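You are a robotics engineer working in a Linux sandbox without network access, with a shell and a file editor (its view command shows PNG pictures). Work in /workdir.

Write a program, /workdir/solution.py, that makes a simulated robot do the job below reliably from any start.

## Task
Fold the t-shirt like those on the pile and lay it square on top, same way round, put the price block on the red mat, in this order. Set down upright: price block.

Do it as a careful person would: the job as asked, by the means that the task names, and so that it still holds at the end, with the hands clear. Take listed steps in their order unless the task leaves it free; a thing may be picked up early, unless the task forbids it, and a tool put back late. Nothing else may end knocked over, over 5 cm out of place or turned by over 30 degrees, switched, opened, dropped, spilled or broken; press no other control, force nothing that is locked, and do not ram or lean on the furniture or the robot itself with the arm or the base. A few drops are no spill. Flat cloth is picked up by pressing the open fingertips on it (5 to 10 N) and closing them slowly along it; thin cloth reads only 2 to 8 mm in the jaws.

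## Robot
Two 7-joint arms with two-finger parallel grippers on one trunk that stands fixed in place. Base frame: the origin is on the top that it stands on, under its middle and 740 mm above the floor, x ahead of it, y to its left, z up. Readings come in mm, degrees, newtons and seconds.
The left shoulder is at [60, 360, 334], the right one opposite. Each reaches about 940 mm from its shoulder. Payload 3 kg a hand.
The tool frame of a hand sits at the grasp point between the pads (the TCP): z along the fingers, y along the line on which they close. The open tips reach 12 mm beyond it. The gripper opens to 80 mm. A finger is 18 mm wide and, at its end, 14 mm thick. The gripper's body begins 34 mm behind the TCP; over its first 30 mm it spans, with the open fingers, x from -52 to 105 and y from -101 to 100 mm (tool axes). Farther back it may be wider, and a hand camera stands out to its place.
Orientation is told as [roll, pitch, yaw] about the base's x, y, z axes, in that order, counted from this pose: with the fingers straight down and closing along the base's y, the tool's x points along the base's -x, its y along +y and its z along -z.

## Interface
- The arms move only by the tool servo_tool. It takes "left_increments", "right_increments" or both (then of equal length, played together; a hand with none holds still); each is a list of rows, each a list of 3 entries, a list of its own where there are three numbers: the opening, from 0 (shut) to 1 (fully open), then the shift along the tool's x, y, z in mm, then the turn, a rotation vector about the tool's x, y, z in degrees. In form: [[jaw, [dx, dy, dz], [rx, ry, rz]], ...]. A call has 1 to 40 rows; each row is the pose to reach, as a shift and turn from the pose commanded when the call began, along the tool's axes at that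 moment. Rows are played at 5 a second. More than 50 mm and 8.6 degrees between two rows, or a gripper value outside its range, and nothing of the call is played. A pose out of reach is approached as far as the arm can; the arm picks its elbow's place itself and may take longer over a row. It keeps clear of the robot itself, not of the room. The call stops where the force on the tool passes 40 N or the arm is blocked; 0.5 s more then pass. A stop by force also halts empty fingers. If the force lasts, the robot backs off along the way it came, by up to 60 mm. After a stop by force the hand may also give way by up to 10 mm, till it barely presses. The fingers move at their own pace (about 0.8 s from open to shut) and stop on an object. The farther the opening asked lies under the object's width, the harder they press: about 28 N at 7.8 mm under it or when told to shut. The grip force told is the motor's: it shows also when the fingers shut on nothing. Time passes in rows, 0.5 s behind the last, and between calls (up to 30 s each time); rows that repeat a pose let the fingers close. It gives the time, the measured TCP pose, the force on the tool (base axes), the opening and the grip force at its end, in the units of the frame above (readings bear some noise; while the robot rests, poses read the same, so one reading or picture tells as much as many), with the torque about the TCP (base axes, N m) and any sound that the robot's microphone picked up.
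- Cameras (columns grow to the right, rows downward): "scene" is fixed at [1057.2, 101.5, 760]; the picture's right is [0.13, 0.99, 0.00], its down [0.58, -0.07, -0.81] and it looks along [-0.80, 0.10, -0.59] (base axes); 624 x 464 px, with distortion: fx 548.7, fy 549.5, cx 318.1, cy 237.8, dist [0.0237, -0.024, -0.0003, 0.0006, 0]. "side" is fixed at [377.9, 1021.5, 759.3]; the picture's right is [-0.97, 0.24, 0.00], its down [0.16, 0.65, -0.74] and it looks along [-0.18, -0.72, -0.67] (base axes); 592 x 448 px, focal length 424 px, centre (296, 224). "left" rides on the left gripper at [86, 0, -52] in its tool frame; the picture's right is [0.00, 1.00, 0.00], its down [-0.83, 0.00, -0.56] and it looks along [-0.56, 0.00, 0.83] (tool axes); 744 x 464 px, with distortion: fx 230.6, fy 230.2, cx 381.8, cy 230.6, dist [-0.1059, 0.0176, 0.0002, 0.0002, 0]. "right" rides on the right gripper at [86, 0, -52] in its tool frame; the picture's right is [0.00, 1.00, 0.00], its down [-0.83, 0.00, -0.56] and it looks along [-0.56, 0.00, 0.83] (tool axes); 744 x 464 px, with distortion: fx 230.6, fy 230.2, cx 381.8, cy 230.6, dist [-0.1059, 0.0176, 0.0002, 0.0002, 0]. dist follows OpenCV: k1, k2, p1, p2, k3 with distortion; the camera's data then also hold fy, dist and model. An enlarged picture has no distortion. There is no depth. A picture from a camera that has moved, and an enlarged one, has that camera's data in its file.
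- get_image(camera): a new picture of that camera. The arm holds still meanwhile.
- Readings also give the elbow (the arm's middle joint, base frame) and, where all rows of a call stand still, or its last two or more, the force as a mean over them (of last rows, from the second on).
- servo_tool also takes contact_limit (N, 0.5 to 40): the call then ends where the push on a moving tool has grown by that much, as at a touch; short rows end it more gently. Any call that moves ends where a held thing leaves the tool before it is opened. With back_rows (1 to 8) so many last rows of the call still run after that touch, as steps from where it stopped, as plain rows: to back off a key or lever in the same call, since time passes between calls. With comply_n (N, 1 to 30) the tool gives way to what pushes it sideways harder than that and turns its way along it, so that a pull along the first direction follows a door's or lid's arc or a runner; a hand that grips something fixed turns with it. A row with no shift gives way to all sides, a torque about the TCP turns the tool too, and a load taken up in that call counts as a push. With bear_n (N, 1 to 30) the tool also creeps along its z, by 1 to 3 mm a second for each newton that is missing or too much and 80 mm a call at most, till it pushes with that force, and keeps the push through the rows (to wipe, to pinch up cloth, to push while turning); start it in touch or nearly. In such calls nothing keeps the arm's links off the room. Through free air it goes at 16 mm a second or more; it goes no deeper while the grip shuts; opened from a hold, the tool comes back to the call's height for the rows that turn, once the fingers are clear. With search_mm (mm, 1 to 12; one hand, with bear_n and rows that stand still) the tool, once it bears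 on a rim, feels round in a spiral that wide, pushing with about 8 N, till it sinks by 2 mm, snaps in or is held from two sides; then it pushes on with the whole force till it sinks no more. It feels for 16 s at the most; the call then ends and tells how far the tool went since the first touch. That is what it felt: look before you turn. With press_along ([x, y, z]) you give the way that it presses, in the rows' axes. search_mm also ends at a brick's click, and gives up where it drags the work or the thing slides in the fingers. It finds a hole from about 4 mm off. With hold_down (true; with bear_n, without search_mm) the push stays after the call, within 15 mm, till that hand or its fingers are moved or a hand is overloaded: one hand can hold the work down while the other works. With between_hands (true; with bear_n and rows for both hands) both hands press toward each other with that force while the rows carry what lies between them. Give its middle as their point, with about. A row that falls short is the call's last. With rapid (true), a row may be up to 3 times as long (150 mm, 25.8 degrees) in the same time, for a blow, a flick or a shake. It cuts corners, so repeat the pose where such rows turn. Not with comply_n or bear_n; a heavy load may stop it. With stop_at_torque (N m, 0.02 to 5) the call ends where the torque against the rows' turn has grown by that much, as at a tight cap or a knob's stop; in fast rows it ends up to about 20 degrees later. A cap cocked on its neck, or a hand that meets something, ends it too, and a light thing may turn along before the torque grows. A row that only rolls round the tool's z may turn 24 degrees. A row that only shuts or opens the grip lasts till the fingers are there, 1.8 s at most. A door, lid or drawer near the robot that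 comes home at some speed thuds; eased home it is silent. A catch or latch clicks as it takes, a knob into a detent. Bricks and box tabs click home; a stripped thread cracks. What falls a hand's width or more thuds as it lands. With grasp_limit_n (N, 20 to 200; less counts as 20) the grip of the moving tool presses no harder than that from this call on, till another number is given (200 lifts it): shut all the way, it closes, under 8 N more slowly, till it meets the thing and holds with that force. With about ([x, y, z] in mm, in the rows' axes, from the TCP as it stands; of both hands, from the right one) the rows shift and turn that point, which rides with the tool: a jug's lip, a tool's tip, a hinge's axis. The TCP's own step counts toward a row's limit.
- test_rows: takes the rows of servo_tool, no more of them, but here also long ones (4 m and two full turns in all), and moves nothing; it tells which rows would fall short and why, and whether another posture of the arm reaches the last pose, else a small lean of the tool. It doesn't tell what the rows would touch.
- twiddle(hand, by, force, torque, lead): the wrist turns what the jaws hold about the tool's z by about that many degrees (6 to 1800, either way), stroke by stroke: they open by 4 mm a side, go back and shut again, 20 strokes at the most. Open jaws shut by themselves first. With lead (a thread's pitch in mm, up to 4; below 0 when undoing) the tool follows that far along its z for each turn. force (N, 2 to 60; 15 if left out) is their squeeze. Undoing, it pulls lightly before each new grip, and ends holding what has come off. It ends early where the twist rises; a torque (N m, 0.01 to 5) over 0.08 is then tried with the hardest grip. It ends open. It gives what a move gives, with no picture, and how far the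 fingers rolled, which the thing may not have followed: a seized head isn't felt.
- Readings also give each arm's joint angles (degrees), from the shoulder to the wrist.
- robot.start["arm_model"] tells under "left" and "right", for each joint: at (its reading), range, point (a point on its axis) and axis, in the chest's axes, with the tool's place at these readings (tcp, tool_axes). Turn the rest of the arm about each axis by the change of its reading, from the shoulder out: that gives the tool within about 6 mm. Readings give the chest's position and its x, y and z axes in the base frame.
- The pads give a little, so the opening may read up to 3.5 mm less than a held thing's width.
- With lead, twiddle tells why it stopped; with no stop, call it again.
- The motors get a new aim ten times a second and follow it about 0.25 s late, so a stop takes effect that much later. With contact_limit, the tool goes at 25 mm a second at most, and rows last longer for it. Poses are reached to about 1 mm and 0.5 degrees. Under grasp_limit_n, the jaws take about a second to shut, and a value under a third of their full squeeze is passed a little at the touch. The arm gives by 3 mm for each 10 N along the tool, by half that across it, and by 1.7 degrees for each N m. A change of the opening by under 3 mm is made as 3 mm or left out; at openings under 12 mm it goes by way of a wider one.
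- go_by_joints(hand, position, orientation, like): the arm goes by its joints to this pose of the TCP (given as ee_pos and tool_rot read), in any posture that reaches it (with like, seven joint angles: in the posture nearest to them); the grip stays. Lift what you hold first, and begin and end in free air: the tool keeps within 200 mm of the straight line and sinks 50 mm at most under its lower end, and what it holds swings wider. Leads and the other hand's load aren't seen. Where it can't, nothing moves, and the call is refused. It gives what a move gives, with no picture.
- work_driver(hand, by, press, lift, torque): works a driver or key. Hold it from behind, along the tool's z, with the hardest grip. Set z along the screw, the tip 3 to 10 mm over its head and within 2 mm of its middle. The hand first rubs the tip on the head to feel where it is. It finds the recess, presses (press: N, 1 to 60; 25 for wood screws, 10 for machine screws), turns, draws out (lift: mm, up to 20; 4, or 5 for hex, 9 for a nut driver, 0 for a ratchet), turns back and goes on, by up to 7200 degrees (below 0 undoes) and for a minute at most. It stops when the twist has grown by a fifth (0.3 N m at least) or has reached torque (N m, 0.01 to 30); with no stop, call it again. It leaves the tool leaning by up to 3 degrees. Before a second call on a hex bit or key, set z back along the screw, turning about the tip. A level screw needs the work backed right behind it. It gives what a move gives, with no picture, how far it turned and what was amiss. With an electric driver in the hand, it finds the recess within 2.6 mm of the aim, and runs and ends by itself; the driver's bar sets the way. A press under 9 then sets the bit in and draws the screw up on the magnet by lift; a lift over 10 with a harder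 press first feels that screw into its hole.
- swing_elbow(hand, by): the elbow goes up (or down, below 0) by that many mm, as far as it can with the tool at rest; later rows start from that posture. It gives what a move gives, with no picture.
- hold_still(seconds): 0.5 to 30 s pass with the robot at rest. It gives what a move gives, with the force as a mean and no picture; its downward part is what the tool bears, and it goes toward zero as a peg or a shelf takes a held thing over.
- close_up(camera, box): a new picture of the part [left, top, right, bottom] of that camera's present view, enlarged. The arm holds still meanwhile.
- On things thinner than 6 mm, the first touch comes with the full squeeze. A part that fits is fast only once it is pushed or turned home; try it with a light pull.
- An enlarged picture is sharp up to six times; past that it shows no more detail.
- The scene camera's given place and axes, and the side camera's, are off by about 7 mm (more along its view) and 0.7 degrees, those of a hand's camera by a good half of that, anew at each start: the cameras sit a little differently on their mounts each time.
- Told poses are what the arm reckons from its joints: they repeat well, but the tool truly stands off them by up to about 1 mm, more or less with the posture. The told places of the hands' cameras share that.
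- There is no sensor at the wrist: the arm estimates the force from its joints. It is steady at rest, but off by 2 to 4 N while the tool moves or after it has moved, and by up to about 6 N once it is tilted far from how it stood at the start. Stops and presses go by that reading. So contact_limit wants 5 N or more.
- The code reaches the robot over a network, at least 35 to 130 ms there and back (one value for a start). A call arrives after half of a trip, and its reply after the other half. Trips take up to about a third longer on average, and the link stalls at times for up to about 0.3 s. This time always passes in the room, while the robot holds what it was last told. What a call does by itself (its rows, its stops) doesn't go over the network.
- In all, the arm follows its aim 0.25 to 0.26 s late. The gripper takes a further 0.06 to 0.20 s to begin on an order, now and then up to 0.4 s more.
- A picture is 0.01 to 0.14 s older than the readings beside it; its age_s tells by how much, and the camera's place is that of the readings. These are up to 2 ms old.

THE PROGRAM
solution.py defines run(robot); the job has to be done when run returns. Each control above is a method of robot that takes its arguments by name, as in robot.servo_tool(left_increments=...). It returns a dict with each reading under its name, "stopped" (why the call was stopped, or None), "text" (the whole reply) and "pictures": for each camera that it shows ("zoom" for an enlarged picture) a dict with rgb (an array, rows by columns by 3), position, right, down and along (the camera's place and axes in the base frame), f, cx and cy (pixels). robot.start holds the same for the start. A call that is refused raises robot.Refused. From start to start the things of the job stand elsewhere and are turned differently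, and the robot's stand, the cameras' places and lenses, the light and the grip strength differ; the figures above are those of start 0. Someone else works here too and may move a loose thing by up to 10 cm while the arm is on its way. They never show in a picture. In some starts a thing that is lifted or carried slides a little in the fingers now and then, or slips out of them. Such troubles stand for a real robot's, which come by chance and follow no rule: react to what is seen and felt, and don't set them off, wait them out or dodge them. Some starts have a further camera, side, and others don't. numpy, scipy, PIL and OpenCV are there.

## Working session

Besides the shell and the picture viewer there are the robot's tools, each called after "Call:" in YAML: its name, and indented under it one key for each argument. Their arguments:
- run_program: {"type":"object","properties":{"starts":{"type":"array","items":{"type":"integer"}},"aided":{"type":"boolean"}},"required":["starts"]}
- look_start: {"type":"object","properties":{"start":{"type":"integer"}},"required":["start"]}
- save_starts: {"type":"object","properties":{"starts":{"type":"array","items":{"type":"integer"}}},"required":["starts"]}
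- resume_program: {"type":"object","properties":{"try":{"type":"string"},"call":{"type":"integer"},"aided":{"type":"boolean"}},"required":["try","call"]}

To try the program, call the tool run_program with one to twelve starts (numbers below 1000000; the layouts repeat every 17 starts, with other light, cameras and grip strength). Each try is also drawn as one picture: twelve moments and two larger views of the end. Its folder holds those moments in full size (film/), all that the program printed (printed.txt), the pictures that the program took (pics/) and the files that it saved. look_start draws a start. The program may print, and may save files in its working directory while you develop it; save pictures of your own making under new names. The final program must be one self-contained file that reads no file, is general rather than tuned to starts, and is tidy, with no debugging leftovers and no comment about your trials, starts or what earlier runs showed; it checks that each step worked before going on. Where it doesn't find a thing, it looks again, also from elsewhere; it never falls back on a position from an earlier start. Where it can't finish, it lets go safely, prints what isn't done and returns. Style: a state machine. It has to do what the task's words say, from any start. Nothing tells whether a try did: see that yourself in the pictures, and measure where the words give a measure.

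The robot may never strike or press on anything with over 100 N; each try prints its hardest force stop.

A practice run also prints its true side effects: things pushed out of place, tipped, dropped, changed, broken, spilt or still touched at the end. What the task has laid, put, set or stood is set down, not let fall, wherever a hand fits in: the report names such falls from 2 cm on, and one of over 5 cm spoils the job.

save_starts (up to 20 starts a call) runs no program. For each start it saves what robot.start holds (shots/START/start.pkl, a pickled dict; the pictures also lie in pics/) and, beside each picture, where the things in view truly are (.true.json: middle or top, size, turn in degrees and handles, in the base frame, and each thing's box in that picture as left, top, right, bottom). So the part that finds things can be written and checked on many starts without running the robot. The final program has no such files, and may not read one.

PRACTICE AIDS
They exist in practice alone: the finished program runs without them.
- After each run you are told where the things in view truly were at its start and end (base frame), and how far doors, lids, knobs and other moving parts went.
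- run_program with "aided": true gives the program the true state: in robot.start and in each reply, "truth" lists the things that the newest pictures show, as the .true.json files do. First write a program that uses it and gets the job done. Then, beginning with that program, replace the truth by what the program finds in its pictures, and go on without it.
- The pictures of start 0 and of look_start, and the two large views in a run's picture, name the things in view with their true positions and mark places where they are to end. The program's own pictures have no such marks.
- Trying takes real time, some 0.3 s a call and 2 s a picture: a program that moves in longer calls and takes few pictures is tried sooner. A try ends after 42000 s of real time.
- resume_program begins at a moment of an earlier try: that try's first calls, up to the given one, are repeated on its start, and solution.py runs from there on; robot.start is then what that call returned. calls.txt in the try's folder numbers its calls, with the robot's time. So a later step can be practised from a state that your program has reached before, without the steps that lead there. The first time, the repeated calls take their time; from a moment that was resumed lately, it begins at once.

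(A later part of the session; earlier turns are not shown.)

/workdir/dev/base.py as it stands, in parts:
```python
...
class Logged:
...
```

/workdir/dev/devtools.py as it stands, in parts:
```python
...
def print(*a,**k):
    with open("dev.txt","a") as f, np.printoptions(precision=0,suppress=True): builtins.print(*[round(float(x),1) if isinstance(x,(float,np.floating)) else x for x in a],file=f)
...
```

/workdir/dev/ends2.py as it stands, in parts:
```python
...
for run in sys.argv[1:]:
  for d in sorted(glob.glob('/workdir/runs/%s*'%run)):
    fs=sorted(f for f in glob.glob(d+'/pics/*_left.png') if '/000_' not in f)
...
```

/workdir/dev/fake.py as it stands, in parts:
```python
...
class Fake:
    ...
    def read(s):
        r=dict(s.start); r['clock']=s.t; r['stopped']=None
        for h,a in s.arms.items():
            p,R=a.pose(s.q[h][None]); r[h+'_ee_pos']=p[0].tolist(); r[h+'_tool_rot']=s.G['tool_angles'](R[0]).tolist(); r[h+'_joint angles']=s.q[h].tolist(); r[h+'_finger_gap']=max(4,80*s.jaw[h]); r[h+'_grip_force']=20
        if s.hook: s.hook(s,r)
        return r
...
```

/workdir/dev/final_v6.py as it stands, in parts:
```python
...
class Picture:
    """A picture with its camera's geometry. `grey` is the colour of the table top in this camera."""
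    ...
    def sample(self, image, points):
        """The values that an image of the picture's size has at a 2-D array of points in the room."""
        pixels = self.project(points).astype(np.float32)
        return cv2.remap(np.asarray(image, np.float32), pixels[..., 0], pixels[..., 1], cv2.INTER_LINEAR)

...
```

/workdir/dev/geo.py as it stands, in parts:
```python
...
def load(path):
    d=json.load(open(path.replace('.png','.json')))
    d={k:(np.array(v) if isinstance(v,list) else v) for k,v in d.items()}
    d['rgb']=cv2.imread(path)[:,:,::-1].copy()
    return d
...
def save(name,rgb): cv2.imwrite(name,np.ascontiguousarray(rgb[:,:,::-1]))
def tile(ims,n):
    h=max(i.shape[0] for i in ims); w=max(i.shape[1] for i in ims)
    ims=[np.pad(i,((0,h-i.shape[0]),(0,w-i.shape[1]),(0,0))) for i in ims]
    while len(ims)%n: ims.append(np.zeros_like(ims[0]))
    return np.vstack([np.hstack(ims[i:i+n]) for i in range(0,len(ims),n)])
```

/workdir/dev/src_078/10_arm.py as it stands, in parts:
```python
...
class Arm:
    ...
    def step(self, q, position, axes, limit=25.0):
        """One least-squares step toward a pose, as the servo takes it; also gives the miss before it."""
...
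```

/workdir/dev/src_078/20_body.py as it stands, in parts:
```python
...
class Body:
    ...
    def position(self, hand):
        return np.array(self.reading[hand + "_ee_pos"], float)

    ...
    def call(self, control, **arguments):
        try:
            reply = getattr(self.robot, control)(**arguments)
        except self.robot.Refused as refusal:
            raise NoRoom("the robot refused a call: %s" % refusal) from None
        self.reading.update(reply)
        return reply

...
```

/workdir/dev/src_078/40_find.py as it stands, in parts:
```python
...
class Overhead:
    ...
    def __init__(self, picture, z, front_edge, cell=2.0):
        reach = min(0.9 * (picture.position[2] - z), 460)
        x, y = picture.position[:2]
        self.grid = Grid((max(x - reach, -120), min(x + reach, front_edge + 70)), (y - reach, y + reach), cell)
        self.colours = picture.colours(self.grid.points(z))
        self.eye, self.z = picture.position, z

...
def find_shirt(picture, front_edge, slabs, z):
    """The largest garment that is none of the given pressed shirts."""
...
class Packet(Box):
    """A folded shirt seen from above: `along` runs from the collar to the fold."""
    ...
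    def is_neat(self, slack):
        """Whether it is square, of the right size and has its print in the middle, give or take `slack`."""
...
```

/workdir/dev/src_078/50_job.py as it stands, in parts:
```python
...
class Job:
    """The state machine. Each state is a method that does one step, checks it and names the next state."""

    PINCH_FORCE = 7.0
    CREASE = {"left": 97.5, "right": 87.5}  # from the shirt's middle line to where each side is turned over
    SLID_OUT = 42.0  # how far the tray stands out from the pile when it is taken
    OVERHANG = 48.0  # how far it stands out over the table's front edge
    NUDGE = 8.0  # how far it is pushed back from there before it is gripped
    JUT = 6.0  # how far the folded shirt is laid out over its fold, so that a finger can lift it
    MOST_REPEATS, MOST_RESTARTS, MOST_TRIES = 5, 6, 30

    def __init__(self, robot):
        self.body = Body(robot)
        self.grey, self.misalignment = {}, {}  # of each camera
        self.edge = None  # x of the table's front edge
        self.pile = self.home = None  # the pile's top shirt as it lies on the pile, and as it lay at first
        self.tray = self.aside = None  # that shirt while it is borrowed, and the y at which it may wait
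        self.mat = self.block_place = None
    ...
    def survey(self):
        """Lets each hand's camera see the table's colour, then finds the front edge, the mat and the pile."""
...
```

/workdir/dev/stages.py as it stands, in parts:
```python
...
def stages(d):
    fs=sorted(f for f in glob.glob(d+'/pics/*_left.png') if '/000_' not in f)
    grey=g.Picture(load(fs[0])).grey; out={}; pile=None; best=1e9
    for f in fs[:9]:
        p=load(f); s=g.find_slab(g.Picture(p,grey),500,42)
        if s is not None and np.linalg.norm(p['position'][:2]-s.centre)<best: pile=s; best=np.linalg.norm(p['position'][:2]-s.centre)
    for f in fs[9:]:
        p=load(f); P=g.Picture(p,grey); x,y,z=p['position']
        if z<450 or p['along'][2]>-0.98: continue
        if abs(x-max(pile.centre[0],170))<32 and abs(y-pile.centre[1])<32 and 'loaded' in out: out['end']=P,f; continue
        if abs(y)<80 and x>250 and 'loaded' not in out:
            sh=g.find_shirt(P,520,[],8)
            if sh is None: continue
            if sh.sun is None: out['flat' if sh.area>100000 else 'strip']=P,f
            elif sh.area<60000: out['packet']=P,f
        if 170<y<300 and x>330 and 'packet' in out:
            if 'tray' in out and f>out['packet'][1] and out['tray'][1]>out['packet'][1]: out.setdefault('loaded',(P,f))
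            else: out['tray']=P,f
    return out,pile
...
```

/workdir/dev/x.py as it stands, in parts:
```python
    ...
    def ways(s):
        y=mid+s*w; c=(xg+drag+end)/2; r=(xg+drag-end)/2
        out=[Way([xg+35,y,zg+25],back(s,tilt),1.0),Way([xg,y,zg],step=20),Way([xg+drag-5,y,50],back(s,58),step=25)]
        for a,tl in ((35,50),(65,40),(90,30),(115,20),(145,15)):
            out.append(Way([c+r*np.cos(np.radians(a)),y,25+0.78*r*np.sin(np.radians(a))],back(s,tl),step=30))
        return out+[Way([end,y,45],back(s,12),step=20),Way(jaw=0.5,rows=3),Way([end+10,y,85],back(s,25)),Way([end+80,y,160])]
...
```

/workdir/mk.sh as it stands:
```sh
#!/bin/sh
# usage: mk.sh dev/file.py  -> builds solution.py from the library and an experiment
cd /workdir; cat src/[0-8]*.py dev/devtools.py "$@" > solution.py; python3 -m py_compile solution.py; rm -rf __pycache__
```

View /tmp/e.png

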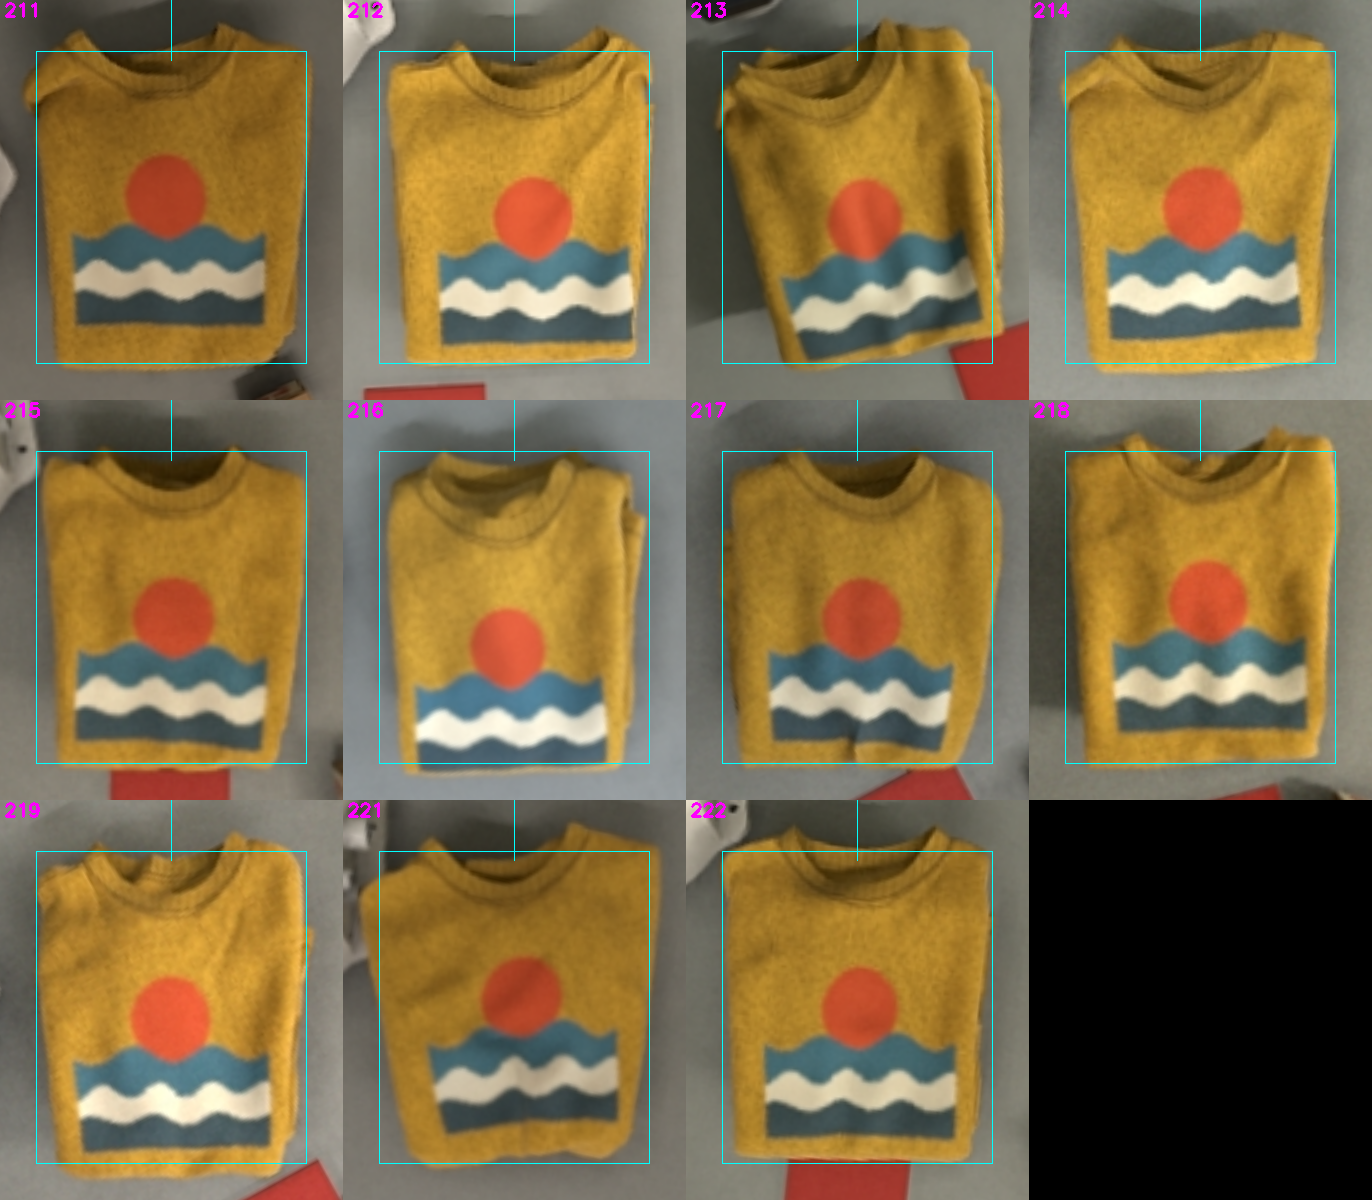

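View /tmp/s.png

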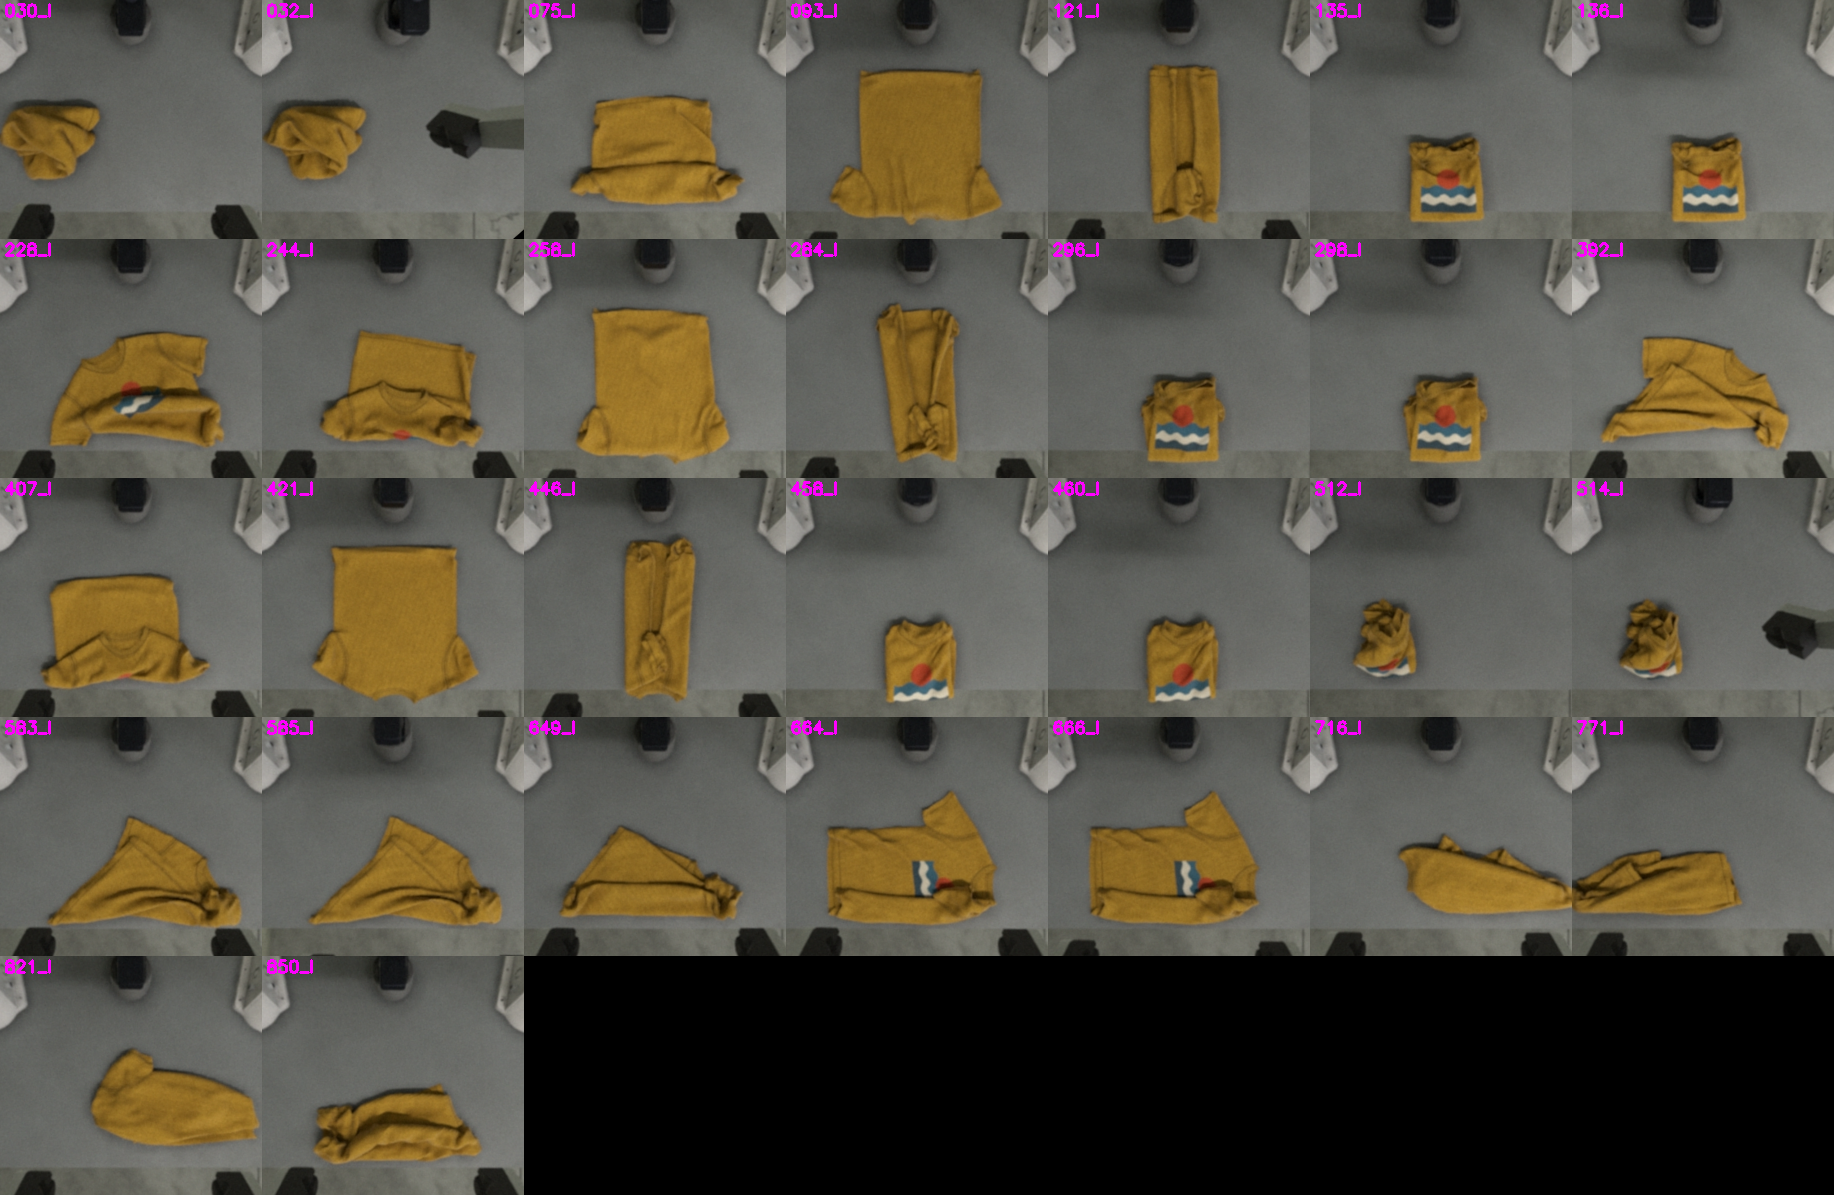

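```bash
cd /workdir && grep -n "class Packet" -A48 src/40_find.py; grep -n "def check_packet" -A32 src/50_job.py; grep -n "def fold_in_half" -A52 src/50_job.py; cd dev; cat > packs.py <<'E'
"""packs.py RUN...: all packets seen in a try"""
from geo import *
import glob,os,sys
key=lambda f:int(os.path.basename(f).split('_')[0])
G={}; exec(open('/workdir/dev/final_v6.py').read(),G); g=type('g',(),G)
ims=[]
for run in sys.argv[1:]:
  for d in sorted(glob.glob('/workdir/runs/%s*'%run)):
    fs=sorted((f for f in glob.glob(d+'/pics/*_left.png') if '/000_' not in f),key=key); grey=g.Picture(load(fs[0])).grey; last=-99
    for f in fs:
        p=load(f)
        if p['along'][2]<-0.95 and p['position'][2]>400 and abs(p['position'][1])<120 and p['position'][0]>250:
            P=g.Picture(p,grey)
            try: pk=g.Packet(g.find_shirt(P,520,[],12.0))
            except Exception as e: continue
            if pk.sun is None or pk.length>280 or pk.width>260 or pk.fullness<0.6 or key(f)-last<60: continue
            last=key(f)
            print(d[-3:],key(f),'%.0f x %.0f full %.2f F %.0f sun'%(pk.length,pk.width,pk.fullness,pk.sun_to_fold),pk.sun.round(),'sides',pk.sides.round(),'angle %.0f'%pk.angle)
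            a,c=np.meshgrid(np.arange(-140,140,.8),np.arange(-120,120,.8),indexing='ij')
            im=np.ascontiguousarray(P.sample(P.rgb,np.dstack([a+pk.centre[0],c+pk.centre[1],np.full(a.shape,12.)])).astype(np.uint8)); cv2.putText(im,d[-3:]+' %d'%key(f),(4,16),0,0.55,(255,0,255),2); ims.append(im)
save('/tmp/s.png',tile(ims,6))
E
python3 packs.py 078_start220 078_start214 069_start200 078_start221 078_start211
```

```text
255:class Packet(Box):
256-    """A folded shirt seen from above: `along` runs from the collar to the fold."""
257-
258-    def __init__(self, shirt):
259-        super().__init__(shirt.outline, Box.narrowest(shirt.outline, 0.0, 20.0).angle)
260-        self.fullness = shirt.area / (self.length * self.width)
261-        self.sides = np.percentile(self.local(shirt.grid.xy[shirt.mask])[:, 1], [2, 98])
262-        self.sun = None if shirt.sun is None else self.local(shirt.sun.centre)
263-        self.sun_to_fold = None if shirt.sun is None else self.length / 2 - self.sun[0]
264-
265-    def is_neat(self, slack):
266-        """Whether it is square, of the right size and has its print in the middle, give or take `slack`."""
267-        if self.sun is None or self.fullness < 0.75 - slack / 300:
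268-            return False
269-        misses = (abs(self.width - 170) - 16, self.length - 250, abs(self.sun_to_fold - 97) - 24,
270-                  abs(self.sun[1] - self.sides.mean()) - 26)
271-        return max(misses) < slack
272-
273-
544:    def check_packet(self):
545-        """Measures the folded shirt; one that is not neat is opened and folded anew."""
546-        packet = self.packet = Packet(self.see_shirt(12.0))
547-        if not packet.is_neat(2 * self.tries[self.start_over] + 6 * (self.tray is not None)):
548-            raise Setback("the shirt is not folded neatly")
549-        self.undone = [STACK, PLACE]
550-        if self.tray is None:
551-            return self.clear_front
552-        return self.load_tray if self.tray.is_in_the_middle() else self.fetch_tray
553-
504:    def fold_in_half(self):
505-        """Takes the shoulders where they overhang the front edge and folds them back onto the hem."""
506-        strip = Layout(self.see_shirt(8.0))
507-        if max(strip.reach(side, along) for side in (1, -1) for along in range(0, 400, 10)) > FOLDED_WIDTH / 2 + 16:
508-            raise Setback("a side of the shirt is not turned in")
509-        edge, yaw = self.edge, heading(strip.along)
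510-        crease, options, costs = edge + 12, {}, {}
511-        for hand, side in SIDE.items():
512-            out = side * np.clip(strip.reach(side, edge - 5 - strip.hem[0]) - 7 - 8 * self.repeats, 48, 68)
513-            gripped = (edge - strip.point(0, out)[0]) / strip.along[0]
514-            radius = np.clip(gripped - 200, 185, 198)
515-            start = strip.point(gripped, out)
516-            shift = out * strip.across[0]
517-            options[hand], costs[hand] = [], []
518-            for last, swing in itertools.product((-25, -12, 0, 12), (0, 8, 16)):
519-                def way(x, z, tilt, **more):
520-                    axes = jaws_along_x(side, tilt, -side * swing, yaw)
521-                    return tip_at(at(start + (x - edge) * strip.along, z), axes, **more)
522-                ways = [way(edge + 45, 30, 62), way(edge + 2, 4, 62, step=15), way(edge + 40, 32, 50, step=20)]
523-                ways.insert(0, Way(ways[0].position + [10, 50 * side, 60], ways[0].axes, 1.0))
524-                arc = ((28, 35, 1.0), (55, 30, 0.96), (80, 25, 0.92),
525-                       (105, min(15, last + 25), 0.88), (130, min(10, last + 25), 0.86))
526-                for angle, tilt, share in arc:
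527-                    x, z = share * radius * direction(angle)
528-                    ways.append(way(crease + shift + x, 10 + z, tilt, step=30))
529-                end_x = crease + shift - (radius - 32)
530-                ways += [way(end_x + 18, 75, last, step=25), way(end_x, 32, last, step=15), Way(jaw=0.5, rows=3),
531-                         way(end_x - 22, 42, last, step=10), way(end_x - 22, 100, last), way(end_x + 50, 160, last)]
532-                options[hand].append(ways)
533-                costs[hand].append(0.3 * (last + 25) + 0.6 * swing)
534-        plan = self.body.plan(options, costs)
535-        self.body.begin(plan)
536-        self.body.move(plan.part(0, 3))
537-        self.shut(HANDS)
538-        self.carry(plan.part(3, 7))
539-        self.carry(plan.part(7, 11))
540-        self.carry(plan.part(11))
541-        self.shirt_place = np.array([edge - 80, strip.point(400)[1]])
542-        return self.check_packet
543-
544-    def check_packet(self):
545-        """Measures the folded shirt; one that is not neat is opened and folded anew."""
546-        packet = self.packet = Packet(self.see_shirt(12.0))
547-        if not packet.is_neat(2 * self.tries[self.start_over] + 6 * (self.tray is not None)):
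548-            raise Setback("the shirt is not folded neatly")
549-        self.undone = [STACK, PLACE]
550-        if self.tray is None:
551-            return self.clear_front
552-        return self.load_tray if self.tray.is_in_the_middle() else self.fetch_tray
553-
220 135 211 x 186 full 0.92 F 107 sun [-1.  5.] sides [-88.  86.] angle 1
220 296 222 x 210 full 0.81 F 123 sun [-12.  -1.] sides [-98.  89.] angle 8
220 458 206 x 180 full 0.83 F 69 sun [34.  2.] sides [-86.  84.] angle 0
214 125 206 x 188 full 0.92 F 104 sun [ -1. -14.] sides [-88.  89.] angle 0
214 248 213 x 164 full 0.93 F 104 sun [2. 2.] sides [-77.  77.] angle 2
200 126 210 x 186 full 0.90 F 113 sun [-8. -3.] sides [-85.  87.] angle 0
200 299 224 x 172 full 0.92 F 102 sun [10. -5.] sides [-82.  78.] angle 0
221 127 232 x 179 full 0.90 F 114 sun [3. 4.] sides [-85.  84.] angle 2
211 124 235 x 173 full 0.88 F 116 sun [ 1. -1.] sides [-80.  80.] angle 5
```

View /tmp/s.png

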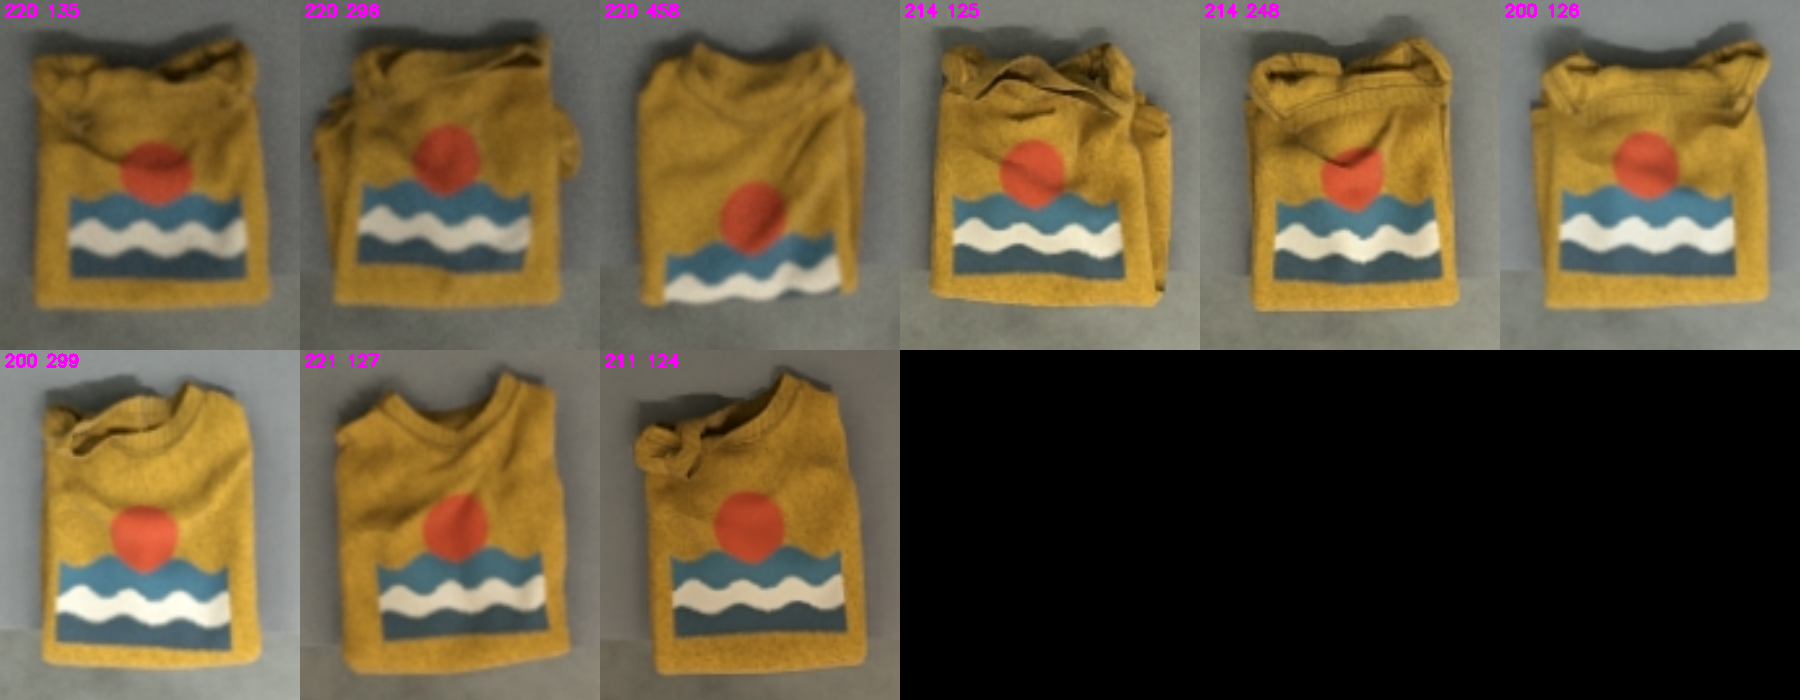

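```bash
cd /workdir && python3 - <<'E'
p='src/40_find.py'; s=open(p).read()
assert 'abs(self.width - 170) - 16' in s
s=s.replace('abs(self.width - 170) - 16','abs(self.width - 173) - 19'); open(p,'w').write(s)
p='src/50_job.py'; s=open(p).read()
s=s.replace('packet.is_neat(2 * self.tries[self.start_over] + 6 * (self.tray is not None))','packet.is_neat(min(3 * self.tries[self.start_over], 6) + 6 * (self.tray is not None))')
s=s.replace('MOST_REPEATS, MOST_RESTARTS, MOST_TRIES = 5, 6, 30','MOST_REPEATS, MOST_RESTARTS, MOST_TRIES = 5, 8, 40'); open(p,'w').write(s)
E
./final.sh; diff solution.py dev/final_v6.py; awk 'length>120' solution.py | head -3; cd dev; python3 - <<'E'
from geo import *
import glob,os
key=lambda f:int(os.path.basename(f).split('_')[0])
ims=[]
for st in (221,222):
  fs=sorted(glob.glob('/workdir/runs/078_start%d/pics/*.png'%st),key=key)[-10:]
  for f in fs:
    im=cv2.cvtColor(cv2.imread(f),cv2.COLOR_BGR2RGB)[20:340,180:580].copy(); cv2.putText(im,'%d '%st+f.split('/')[-1][:3],(4,16),0,0.6,(255,0,255),2); ims.append(im)
save('/tmp/s.png',tile(ims,5))
E
tail -40 ../runs/078_start222/calls.txt | awk '{printf "%s %s %s | ", $1,$2,substr($4,1,3)}'
```

```text
918c918
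<         misses = (abs(self.width - 173) - 19, self.length - 250, abs(self.sun_to_fold - 97) - 24,
---
>         misses = (abs(self.width - 170) - 16, self.length - 250, abs(self.sun_to_fold - 97) - 24,
1008c1008
<     MOST_REPEATS, MOST_RESTARTS, MOST_TRIES = 5, 8, 40
---
>     MOST_REPEATS, MOST_RESTARTS, MOST_TRIES = 5, 6, 30
1543c1543
<         if not packet.is_neat(min(3 * self.tries[self.start_over], 6) + 6 * (self.tray is not None)):
---
>         if not packet.is_neat(2 * self.tries[self.start_over] + 6 * (self.tray is not None)):
148 371.9 ser | 149 371.9 get | 150 372.1 get | 151 373.9 go_ | 152 374.0 get | 153 376.3 go_ | 154 376.4 get | 155 377.9 go_ | 156 378.0 get | 157 385.0 go_ | 158 385.0 get | 159 386.6 ser | 160 388.8 ser | 161 390.4 ser | 162 398.1 ser | 163 399.2 ser | 164 400.7 ser | 165 402.2 ser | 166 406.4 go_ | 167 407.8 ser | 168 407.8 get | 169 408.8 go_ | 170 408.8 get | 171 410.7 go_ | 172 410.8 get | 173 418.1 go_ | 174 418.1 get | 175 419.7 ser | 176 421.9 ser | 177 423.5 ser | 178 427.9 ser | 179 429.4 ser | 180 432.1 ser | 181 436.8 go_ | 182 438.2 ser | 183 438.2 get | 184 439.2 go_ | 185 439.2 get | 186 440.9 go_ | 187 440.9 get | 
```

View /tmp/s.png

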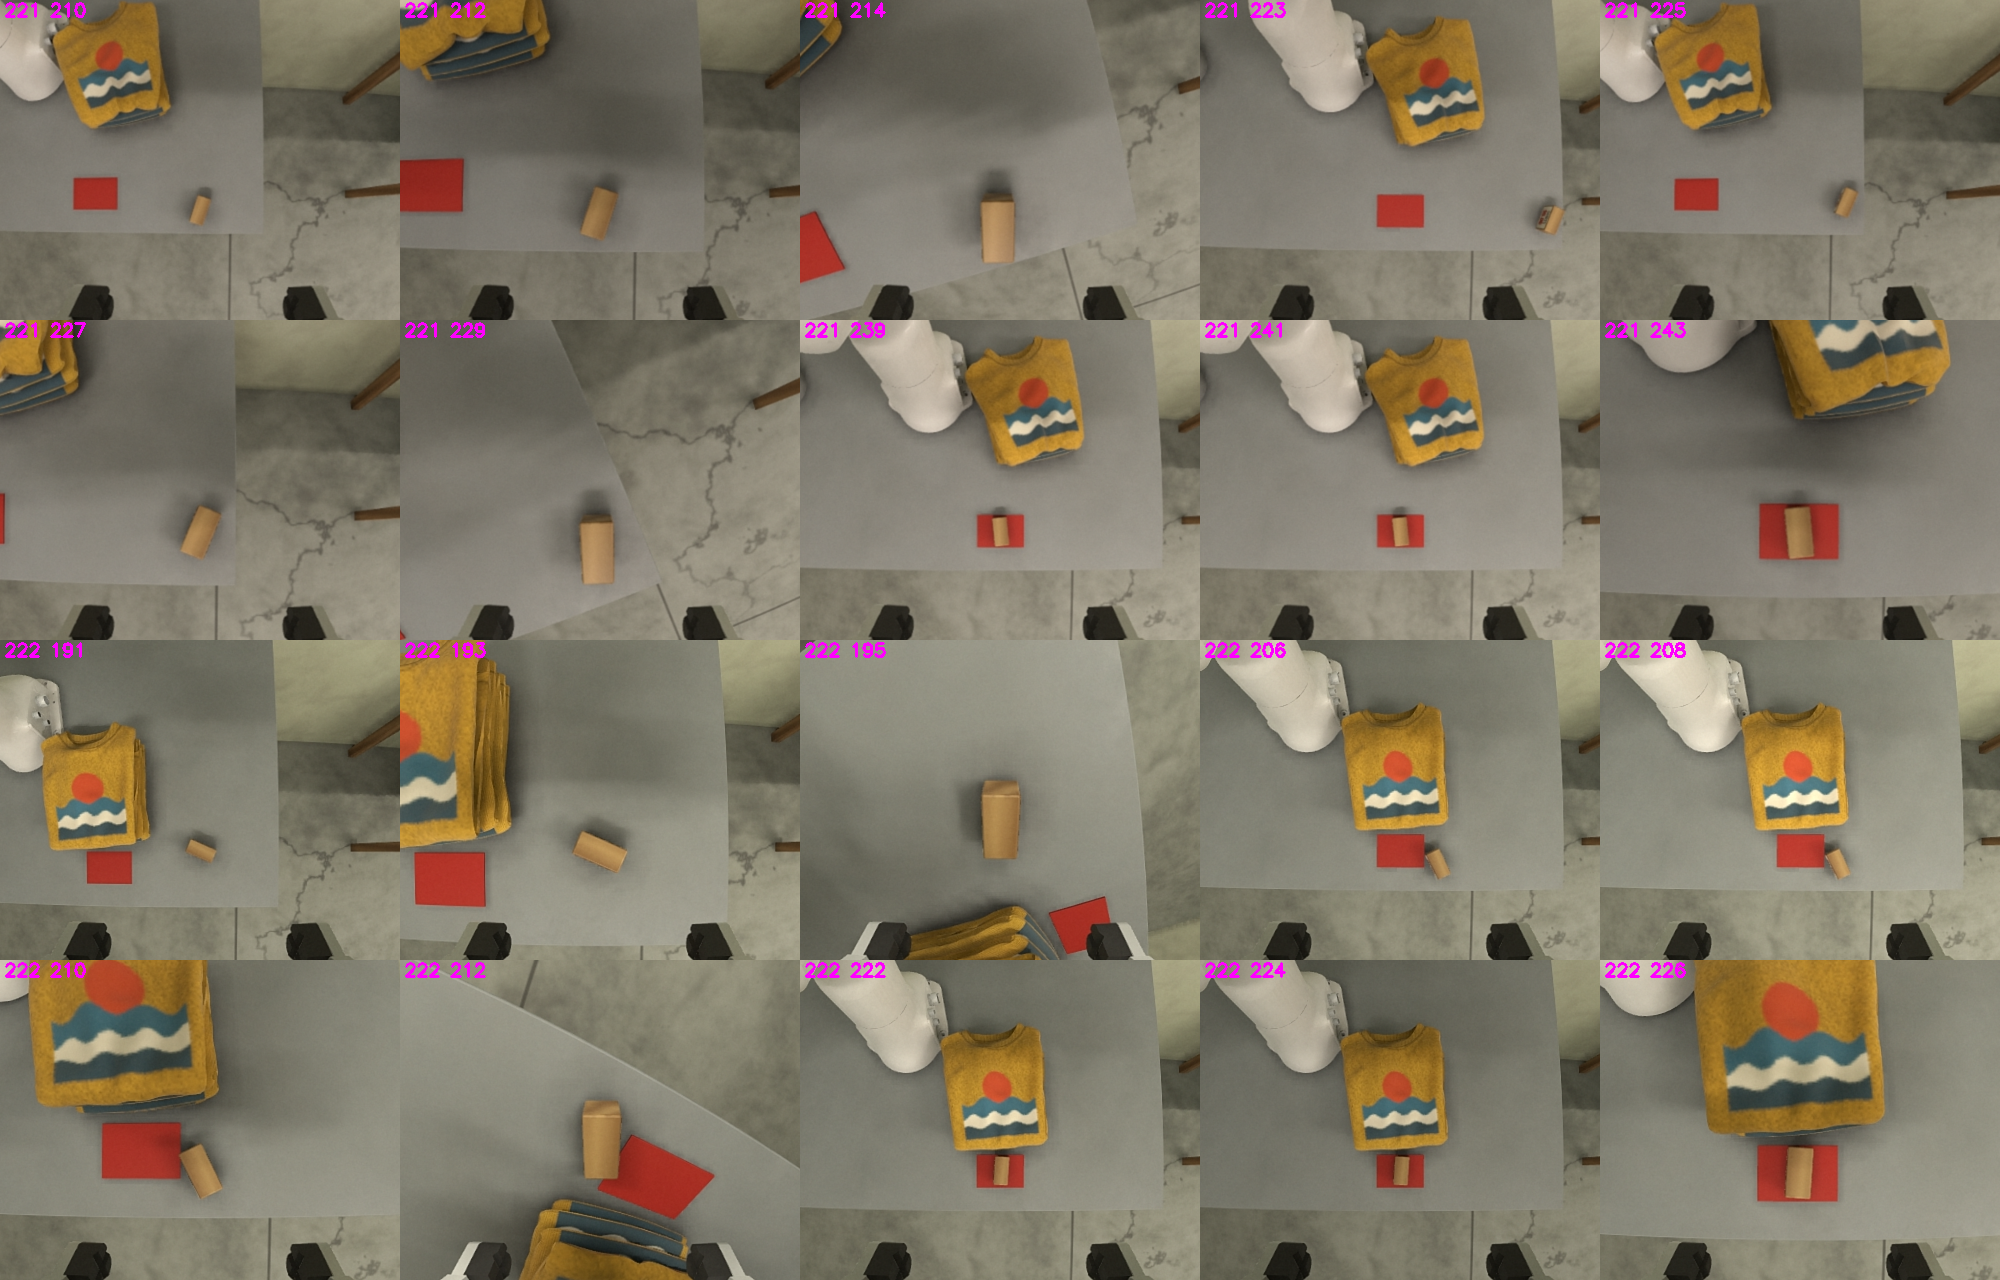

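```bash
cd /workdir && grep -l "put_block: stopped\|clear_front: stopped" runs/0[4-7]*/printed.txt runs/0[4-7]*/dev.txt 2>/dev/null; grep -n "def move" -A42 src/20_body.py | sed -n 1,60p; cat > dev/e40.py <<'E'
class B(Dev):
    def carry(self,ways,*a,**k):
        try: return super().carry(ways,*a,**k)
        finally:
            print("ways",[(w.position.round().tolist()) for w in ways["left"]]); r=self.body.call("get_image",camera="left")
            print("BLOCK",[(t["centre"],t.get("tilt")) for t in r["truth"] if "block" in t["name"]],"tcp",r.get("left_ee_pos"),"q",r.get("left_joint angles"))
def run(robot):
    job=B(Logged(robot)); job.survey(); state=job.put_block
    while state is not None and job.tries[state]<8:
        nx=job.step(state); state,job.repeats=nx,job.repeats+1
E
./mk.sh dev/e40.py
```

```text
runs/047_start135/printed.txt
runs/047_start136/printed.txt
runs/050_start166/printed.txt
runs/050_start174/printed.txt
runs/060_start180/printed.txt
runs/060_start182/printed.txt
runs/060_start184/printed.txt
runs/069_start200/printed.txt
runs/078_start222/printed.txt
runs/049_start157/dev.txt
104:    def move(self, ways, may_stop=False, **options):
105-        """Plays the hands' waypoints in step with each other. Tells whether they were played to the end."""
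106-        length = max(len(w) for w in ways.values())
107-        full = {}
108-        for hand, given in ways.items():
109-            now = self.here(hand)
110-            full[hand] = [now] + filled(list(given) + [Way()] * (length - len(given)), now)
111-        counts = [max(max(rows_needed(w[k], w[k + 1]), w[k + 1].rows) for w in full.values()) for k in range(length)]
112-        paths = {hand: sampled(w, counts) for hand, w in full.items()}
113-        for first in range(0, sum(counts), 40):
114-            rows, part = {}, slice(first, first + 40)
115-            for hand, (positions, axes, jaws) in paths.items():
116-                now = self.here(hand)
117-                shifts = (positions[part] - now.position) @ now.axes
118-                turns = Rotation.from_matrix(now.axes.T @ axes[part]).as_rotvec(degrees=True)
119-                rows[hand + "_increments"] = [[float(j), s.tolist(), t.tolist()]
120-                                              for j, s, t in zip(jaws[part], shifts, turns)]
121-            stopped = self.call("servo_tool", **rows, **options)["stopped"]
122-            for hand, (positions, axes, jaws) in paths.items():
123-                self.aim[hand], self.jaw[hand] = (positions[part][-1], axes[part][-1]), jaws[part][-1]
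124-            if "bear_n" not in options and max(np.linalg.norm(self.aim[h][0] - self.position(h)) for h in paths) > 15:
125-                stopped = stopped or "a hand fell short of its pose"
126-            if stopped or "bear_n" in options:
127-                self.aim.update(dict.fromkeys(paths))
128-            if stopped and not may_stop:
129-                raise Setback(stopped)
130-            if stopped:
131-                return False
132-        return True
133-
134-    def spin_by(self, hand, angle, rows):
135-        """Turns a tool that points down about the vertical, in longer rows than other turns may take."""
136-        now = self.here(hand)
137-        sense = now.axes[2, 2]
138-        shares = list(np.arange(1, rows + 1) / rows) + [1.0] * 4
139-        increments = [[float(now.jaw), [0, 0, 0], [0, 0, float(np.sign(sense) * angle * share)]] for share in shares]
140-        self.aim[hand] = None
141-        stopped = self.call("servo_tool", **{hand + "_increments": increments})["stopped"]
142-        if stopped:
143-            raise Setback(stopped)
144-
145-    def plan(self, options, costs=None, placed=()):
146-        """Picks, for each hand, the list of waypoints and the posture that keep clearest.
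```

Call:
run_program:
  starts: [200,222,217,205,183,188]
  aided: true

```text
start 200: the program ran to its end; ended at 78 s after 43 calls; force stops 0; side effects: none; picture: runs/079_start200/film.png
truly, at the start (base frame, mm): yellow t-shirt middle [184.0, -95.0, 26.0], its own corners (two of the hem, then the upper outer ends) [[168.0, -86.0, 1.0], [192.0, -148.0, 1.0], [208.0, -187.0, 5.0], [131.0, -12.0, 1.0]], the middle of its top edge [167.0, -209.0, 1.0], 24% lying open; price block middle [425.0, 641.0, 18.0], turned 118.0 degrees; red mat top [397.0, 515.0, 3.0], turned 90.0 degrees; folded yellow t-shirt middle [214.0, 557.0, 52.0], turned 62.0 degrees; folded yellow t-shirt middle [216.0, 560.0, 31.0], turned 63.0 degrees; folded yellow t-shirt middle [208.0, 558.0, 10.0], turned 61.0 degrees
truly, at the end (base frame, mm): yellow t-shirt middle [184.0, -95.0, 26.0], its own corners (two of the hem, then the upper outer ends) [[168.0, -86.0, 1.0], [192.0, -148.0, 1.0], [208.0, -187.0, 5.0], [131.0, -12.0, 1.0]], the middle of its top edge [167.0, -209.0, 1.0], 24% lying open; price block middle [394.0, 518.0, 21.0], turned 87.0 degrees; red mat top [397.0, 515.0, 3.0], turned 90.0 degrees; folded yellow t-shirt middle [214.0, 557.0, 52.0], turned 62.0 degrees; folded yellow t-shirt middle [216.0, 560.0, 31.0], turned 63.0 degrees; folded yellow t-shirt middle [208.0, 558.0, 10.0], turned 61.0 degrees

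start 222: the program ran to its end; ended at 76 s after 42 calls; force stops 0; side effects: none; picture: runs/079_start222/film.png
truly, at the start (base frame, mm): yellow t-shirt middle [241.0, 34.0, 26.0], its own corners (two of the hem, then the upper outer ends) [[223.0, 41.0, 1.0], [257.0, -17.0, 1.0], [280.0, -53.0, 5.0], [174.0, 107.0, 1.0]], the middle of its top edge [242.0, -81.0, 1.0], 24% lying open; price block middle [311.0, 762.0, 18.0], turned -114.0 degrees; red mat top [347.0, 565.0, 3.0], turned 90.0 degrees; folded yellow t-shirt middle [192.0, 558.0, 52.0], turned 96.0 degrees; folded yellow t-shirt middle [185.0, 559.0, 31.0], turned 97.0 degrees; folded yellow t-shirt middle [180.0, 554.0, 10.0], turned 94.0 degrees
truly, at the end (base frame, mm): yellow t-shirt middle [241.0, 34.0, 26.0], its own corners (two of the hem, then the upper outer ends) [[223.0, 41.0, 1.0], [257.0, -17.0, 1.0], [280.0, -53.0, 5.0], [174.0, 107.0, 1.0]], the middle of its top edge [242.0, -81.0, 1.0], 24% lying open; price block middle [345.0, 565.0, 21.0], turned -174.0 degrees; red mat top [347.0, 565.0, 3.0], turned 90.0 degrees; folded yellow t-shirt middle [192.0, 558.0, 52.0], turned 96.0 degrees; folded yellow t-shirt middle [185.0, 559.0, 31.0], turned 97.0 degrees; folded yellow t-shirt middle [180.0, 554.0, 10.0], turned 94.0 degrees

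start 217: the program ran to its end; ended at 76 s after 42 calls; force stops 0; side effects: none; picture: runs/079_start217/film.png
truly, at the start (base frame, mm): yellow t-shirt middle [184.0, -95.0, 26.0], its own corners (two of the hem, then the upper outer ends) [[168.0, -86.0, 1.0], [192.0, -148.0, 1.0], [208.0, -187.0, 5.0], [131.0, -12.0, 1.0]], the middle of its top edge [167.0, -209.0, 1.0], 24% lying open; price block middle [425.0, 641.0, 18.0], turned 118.0 degrees; red mat top [397.0, 515.0, 3.0], turned 90.0 degrees; folded yellow t-shirt middle [214.0, 557.0, 52.0], turned 62.0 degrees; folded yellow t-shirt middle [216.0, 560.0, 31.0], turned 63.0 degrees; folded yellow t-shirt middle [208.0, 558.0, 10.0], turned 61.0 degrees
truly, at the end (base frame, mm): yellow t-shirt middle [184.0, -95.0, 26.0], its own corners (two of the hem, then the upper outer ends) [[168.0, -86.0, 1.0], [192.0, -148.0, 1.0], [208.0, -187.0, 5.0], [131.0, -12.0, 1.0]], the middle of its top edge [167.0, -209.0, 1.0], 24% lying open; price block middle [394.0, 513.0, 21.0], turned 87.0 degrees; red mat top [397.0, 515.0, 3.0], turned 90.0 degrees; folded yellow t-shirt middle [214.0, 557.0, 52.0], turned 62.0 degrees; folded yellow t-shirt middle [216.0, 560.0, 31.0], turned 63.0 degrees; folded yellow t-shirt middle [208.0, 558.0, 10.0], turned 61.0 degrees

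start 205: the program ran to its end; ended at 78 s after 42 calls; force stops 0; side effects: none; picture: runs/079_start205/film.png
truly, at the start (base frame, mm): yellow t-shirt middle [241.0, 34.0, 26.0], its own corners (two of the hem, then the upper outer ends) [[223.0, 40.0, 1.0], [257.0, -17.0, 1.0], [280.0, -53.0, 5.0], [174.0, 107.0, 1.0]], the middle of its top edge [242.0, -81.0, 1.0], 24% lying open; price block middle [311.0, 762.0, 18.0], turned -114.0 degrees; red mat top [347.0, 565.0, 3.0], turned 90.0 degrees; folded yellow t-shirt middle [192.0, 558.0, 52.0], turned 96.0 degrees; folded yellow t-shirt middle [185.0, 559.0, 31.0], turned 97.0 degrees; folded yellow t-shirt middle [180.0, 554.0, 10.0], turned 94.0 degrees
truly, at the end (base frame, mm): yellow t-shirt middle [241.0, 34.0, 26.0], its own corners (two of the hem, then the upper outer ends) [[223.0, 40.0, 1.0], [257.0, -17.0, 1.0], [280.0, -53.0, 5.0], [174.0, 107.0, 1.0]], the middle of its top edge [242.0, -81.0, 1.0], 24% lying open; price block middle [344.0, 563.0, 21.0], turned -172.0 degrees; red mat top [347.0, 565.0, 3.0], turned 90.0 degrees; folded yellow t-shirt middle [192.0, 558.0, 52.0], turned 96.0 degrees; folded yellow t-shirt middle [185.0, 559.0, 31.0], turned 97.0 degrees; folded yellow t-shirt middle [180.0, 554.0, 10.0], turned 94.0 degrees

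start 183: the program ran to its end; ended at 72 s after 43 calls; force stops 0; side effects: none; picture: runs/079_start183/film.png
truly, at the start (base frame, mm): yellow t-shirt middle [184.0, -95.0, 26.0], its own corners (two of the hem, then the upper outer ends) [[168.0, -86.0, 1.0], [192.0, -148.0, 1.0], [208.0, -187.0, 5.0], [131.0, -12.0, 1.0]], the middle of its top edge [167.0, -209.0, 1.0], 24% lying open; price block middle [425.0, 641.0, 18.0], turned 118.0 degrees; red mat top [397.0, 515.0, 3.0], turned 90.0 degrees; folded yellow t-shirt middle [214.0, 557.0, 52.0], turned 62.0 degrees; folded yellow t-shirt middle [216.0, 560.0, 31.0], turned 63.0 degrees; folded yellow t-shirt middle [208.0, 558.0, 10.0], turned 61.0 degrees
truly, at the end (base frame, mm): yellow t-shirt middle [184.0, -95.0, 26.0], its own corners (two of the hem, then the upper outer ends) [[168.0, -86.0, 1.0], [192.0, -148.0, 1.0], [208.0, -187.0, 5.0], [131.0, -12.0, 1.0]], the middle of its top edge [167.0, -209.0, 1.0], 24% lying open; price block middle [395.0, 515.0, 21.0], turned 87.0 degrees; red mat top [397.0, 515.0, 3.0], turned 90.0 degrees; folded yellow t-shirt middle [214.0, 557.0, 52.0], turned 62.0 degrees; folded yellow t-shirt middle [216.0, 560.0, 31.0], turned 63.0 degrees; folded yellow t-shirt middle [208.0, 558.0, 10.0], turned 61.0 degrees

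start 188: the program ran to its end; ended at 76 s after 42 calls; force stops 0; side effects: none; picture: runs/079_start188/film.png
truly, at the start (base frame, mm): yellow t-shirt middle [241.0, 34.0, 26.0], its own corners (two of the hem, then the upper outer ends) [[223.0, 41.0, 1.0], [257.0, -17.0, 1.0], [280.0, -53.0, 5.0], [174.0, 107.0, 1.0]], the middle of its top edge [242.0, -81.0, 1.0], 24% lying open; price block middle [311.0, 762.0, 18.0], turned -114.0 degrees; red mat top [347.0, 565.0, 3.0], turned 90.0 degrees; folded yellow t-shirt middle [192.0, 558.0, 52.0], turned 96.0 degrees; folded yellow t-shirt middle [185.0, 559.0, 31.0], turned 97.0 degrees; folded yellow t-shirt middle [180.0, 554.0, 10.0], turned 94.0 degrees
truly, at the end (base frame, mm): yellow t-shirt middle [241.0, 34.0, 26.0], its own corners (two of the hem, then the upper outer ends) [[223.0, 41.0, 1.0], [257.0, -17.0, 1.0], [280.0, -53.0, 5.0], [174.0, 107.0, 1.0]], the middle of its top edge [242.0, -81.0, 1.0], 24% lying open; price block middle [344.0, 565.0, 21.0], turned -174.0 degrees; red mat top [347.0, 565.0, 3.0], turned 90.0 degrees; folded yellow t-shirt middle [192.0, 558.0, 52.0], turned 96.0 degrees; folded yellow t-shirt middle [185.0, 559.0, 31.0], turned 97.0 degrees; folded yellow t-shirt middle [180.0, 554.0, 10.0], turned 94.0 degrees
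```

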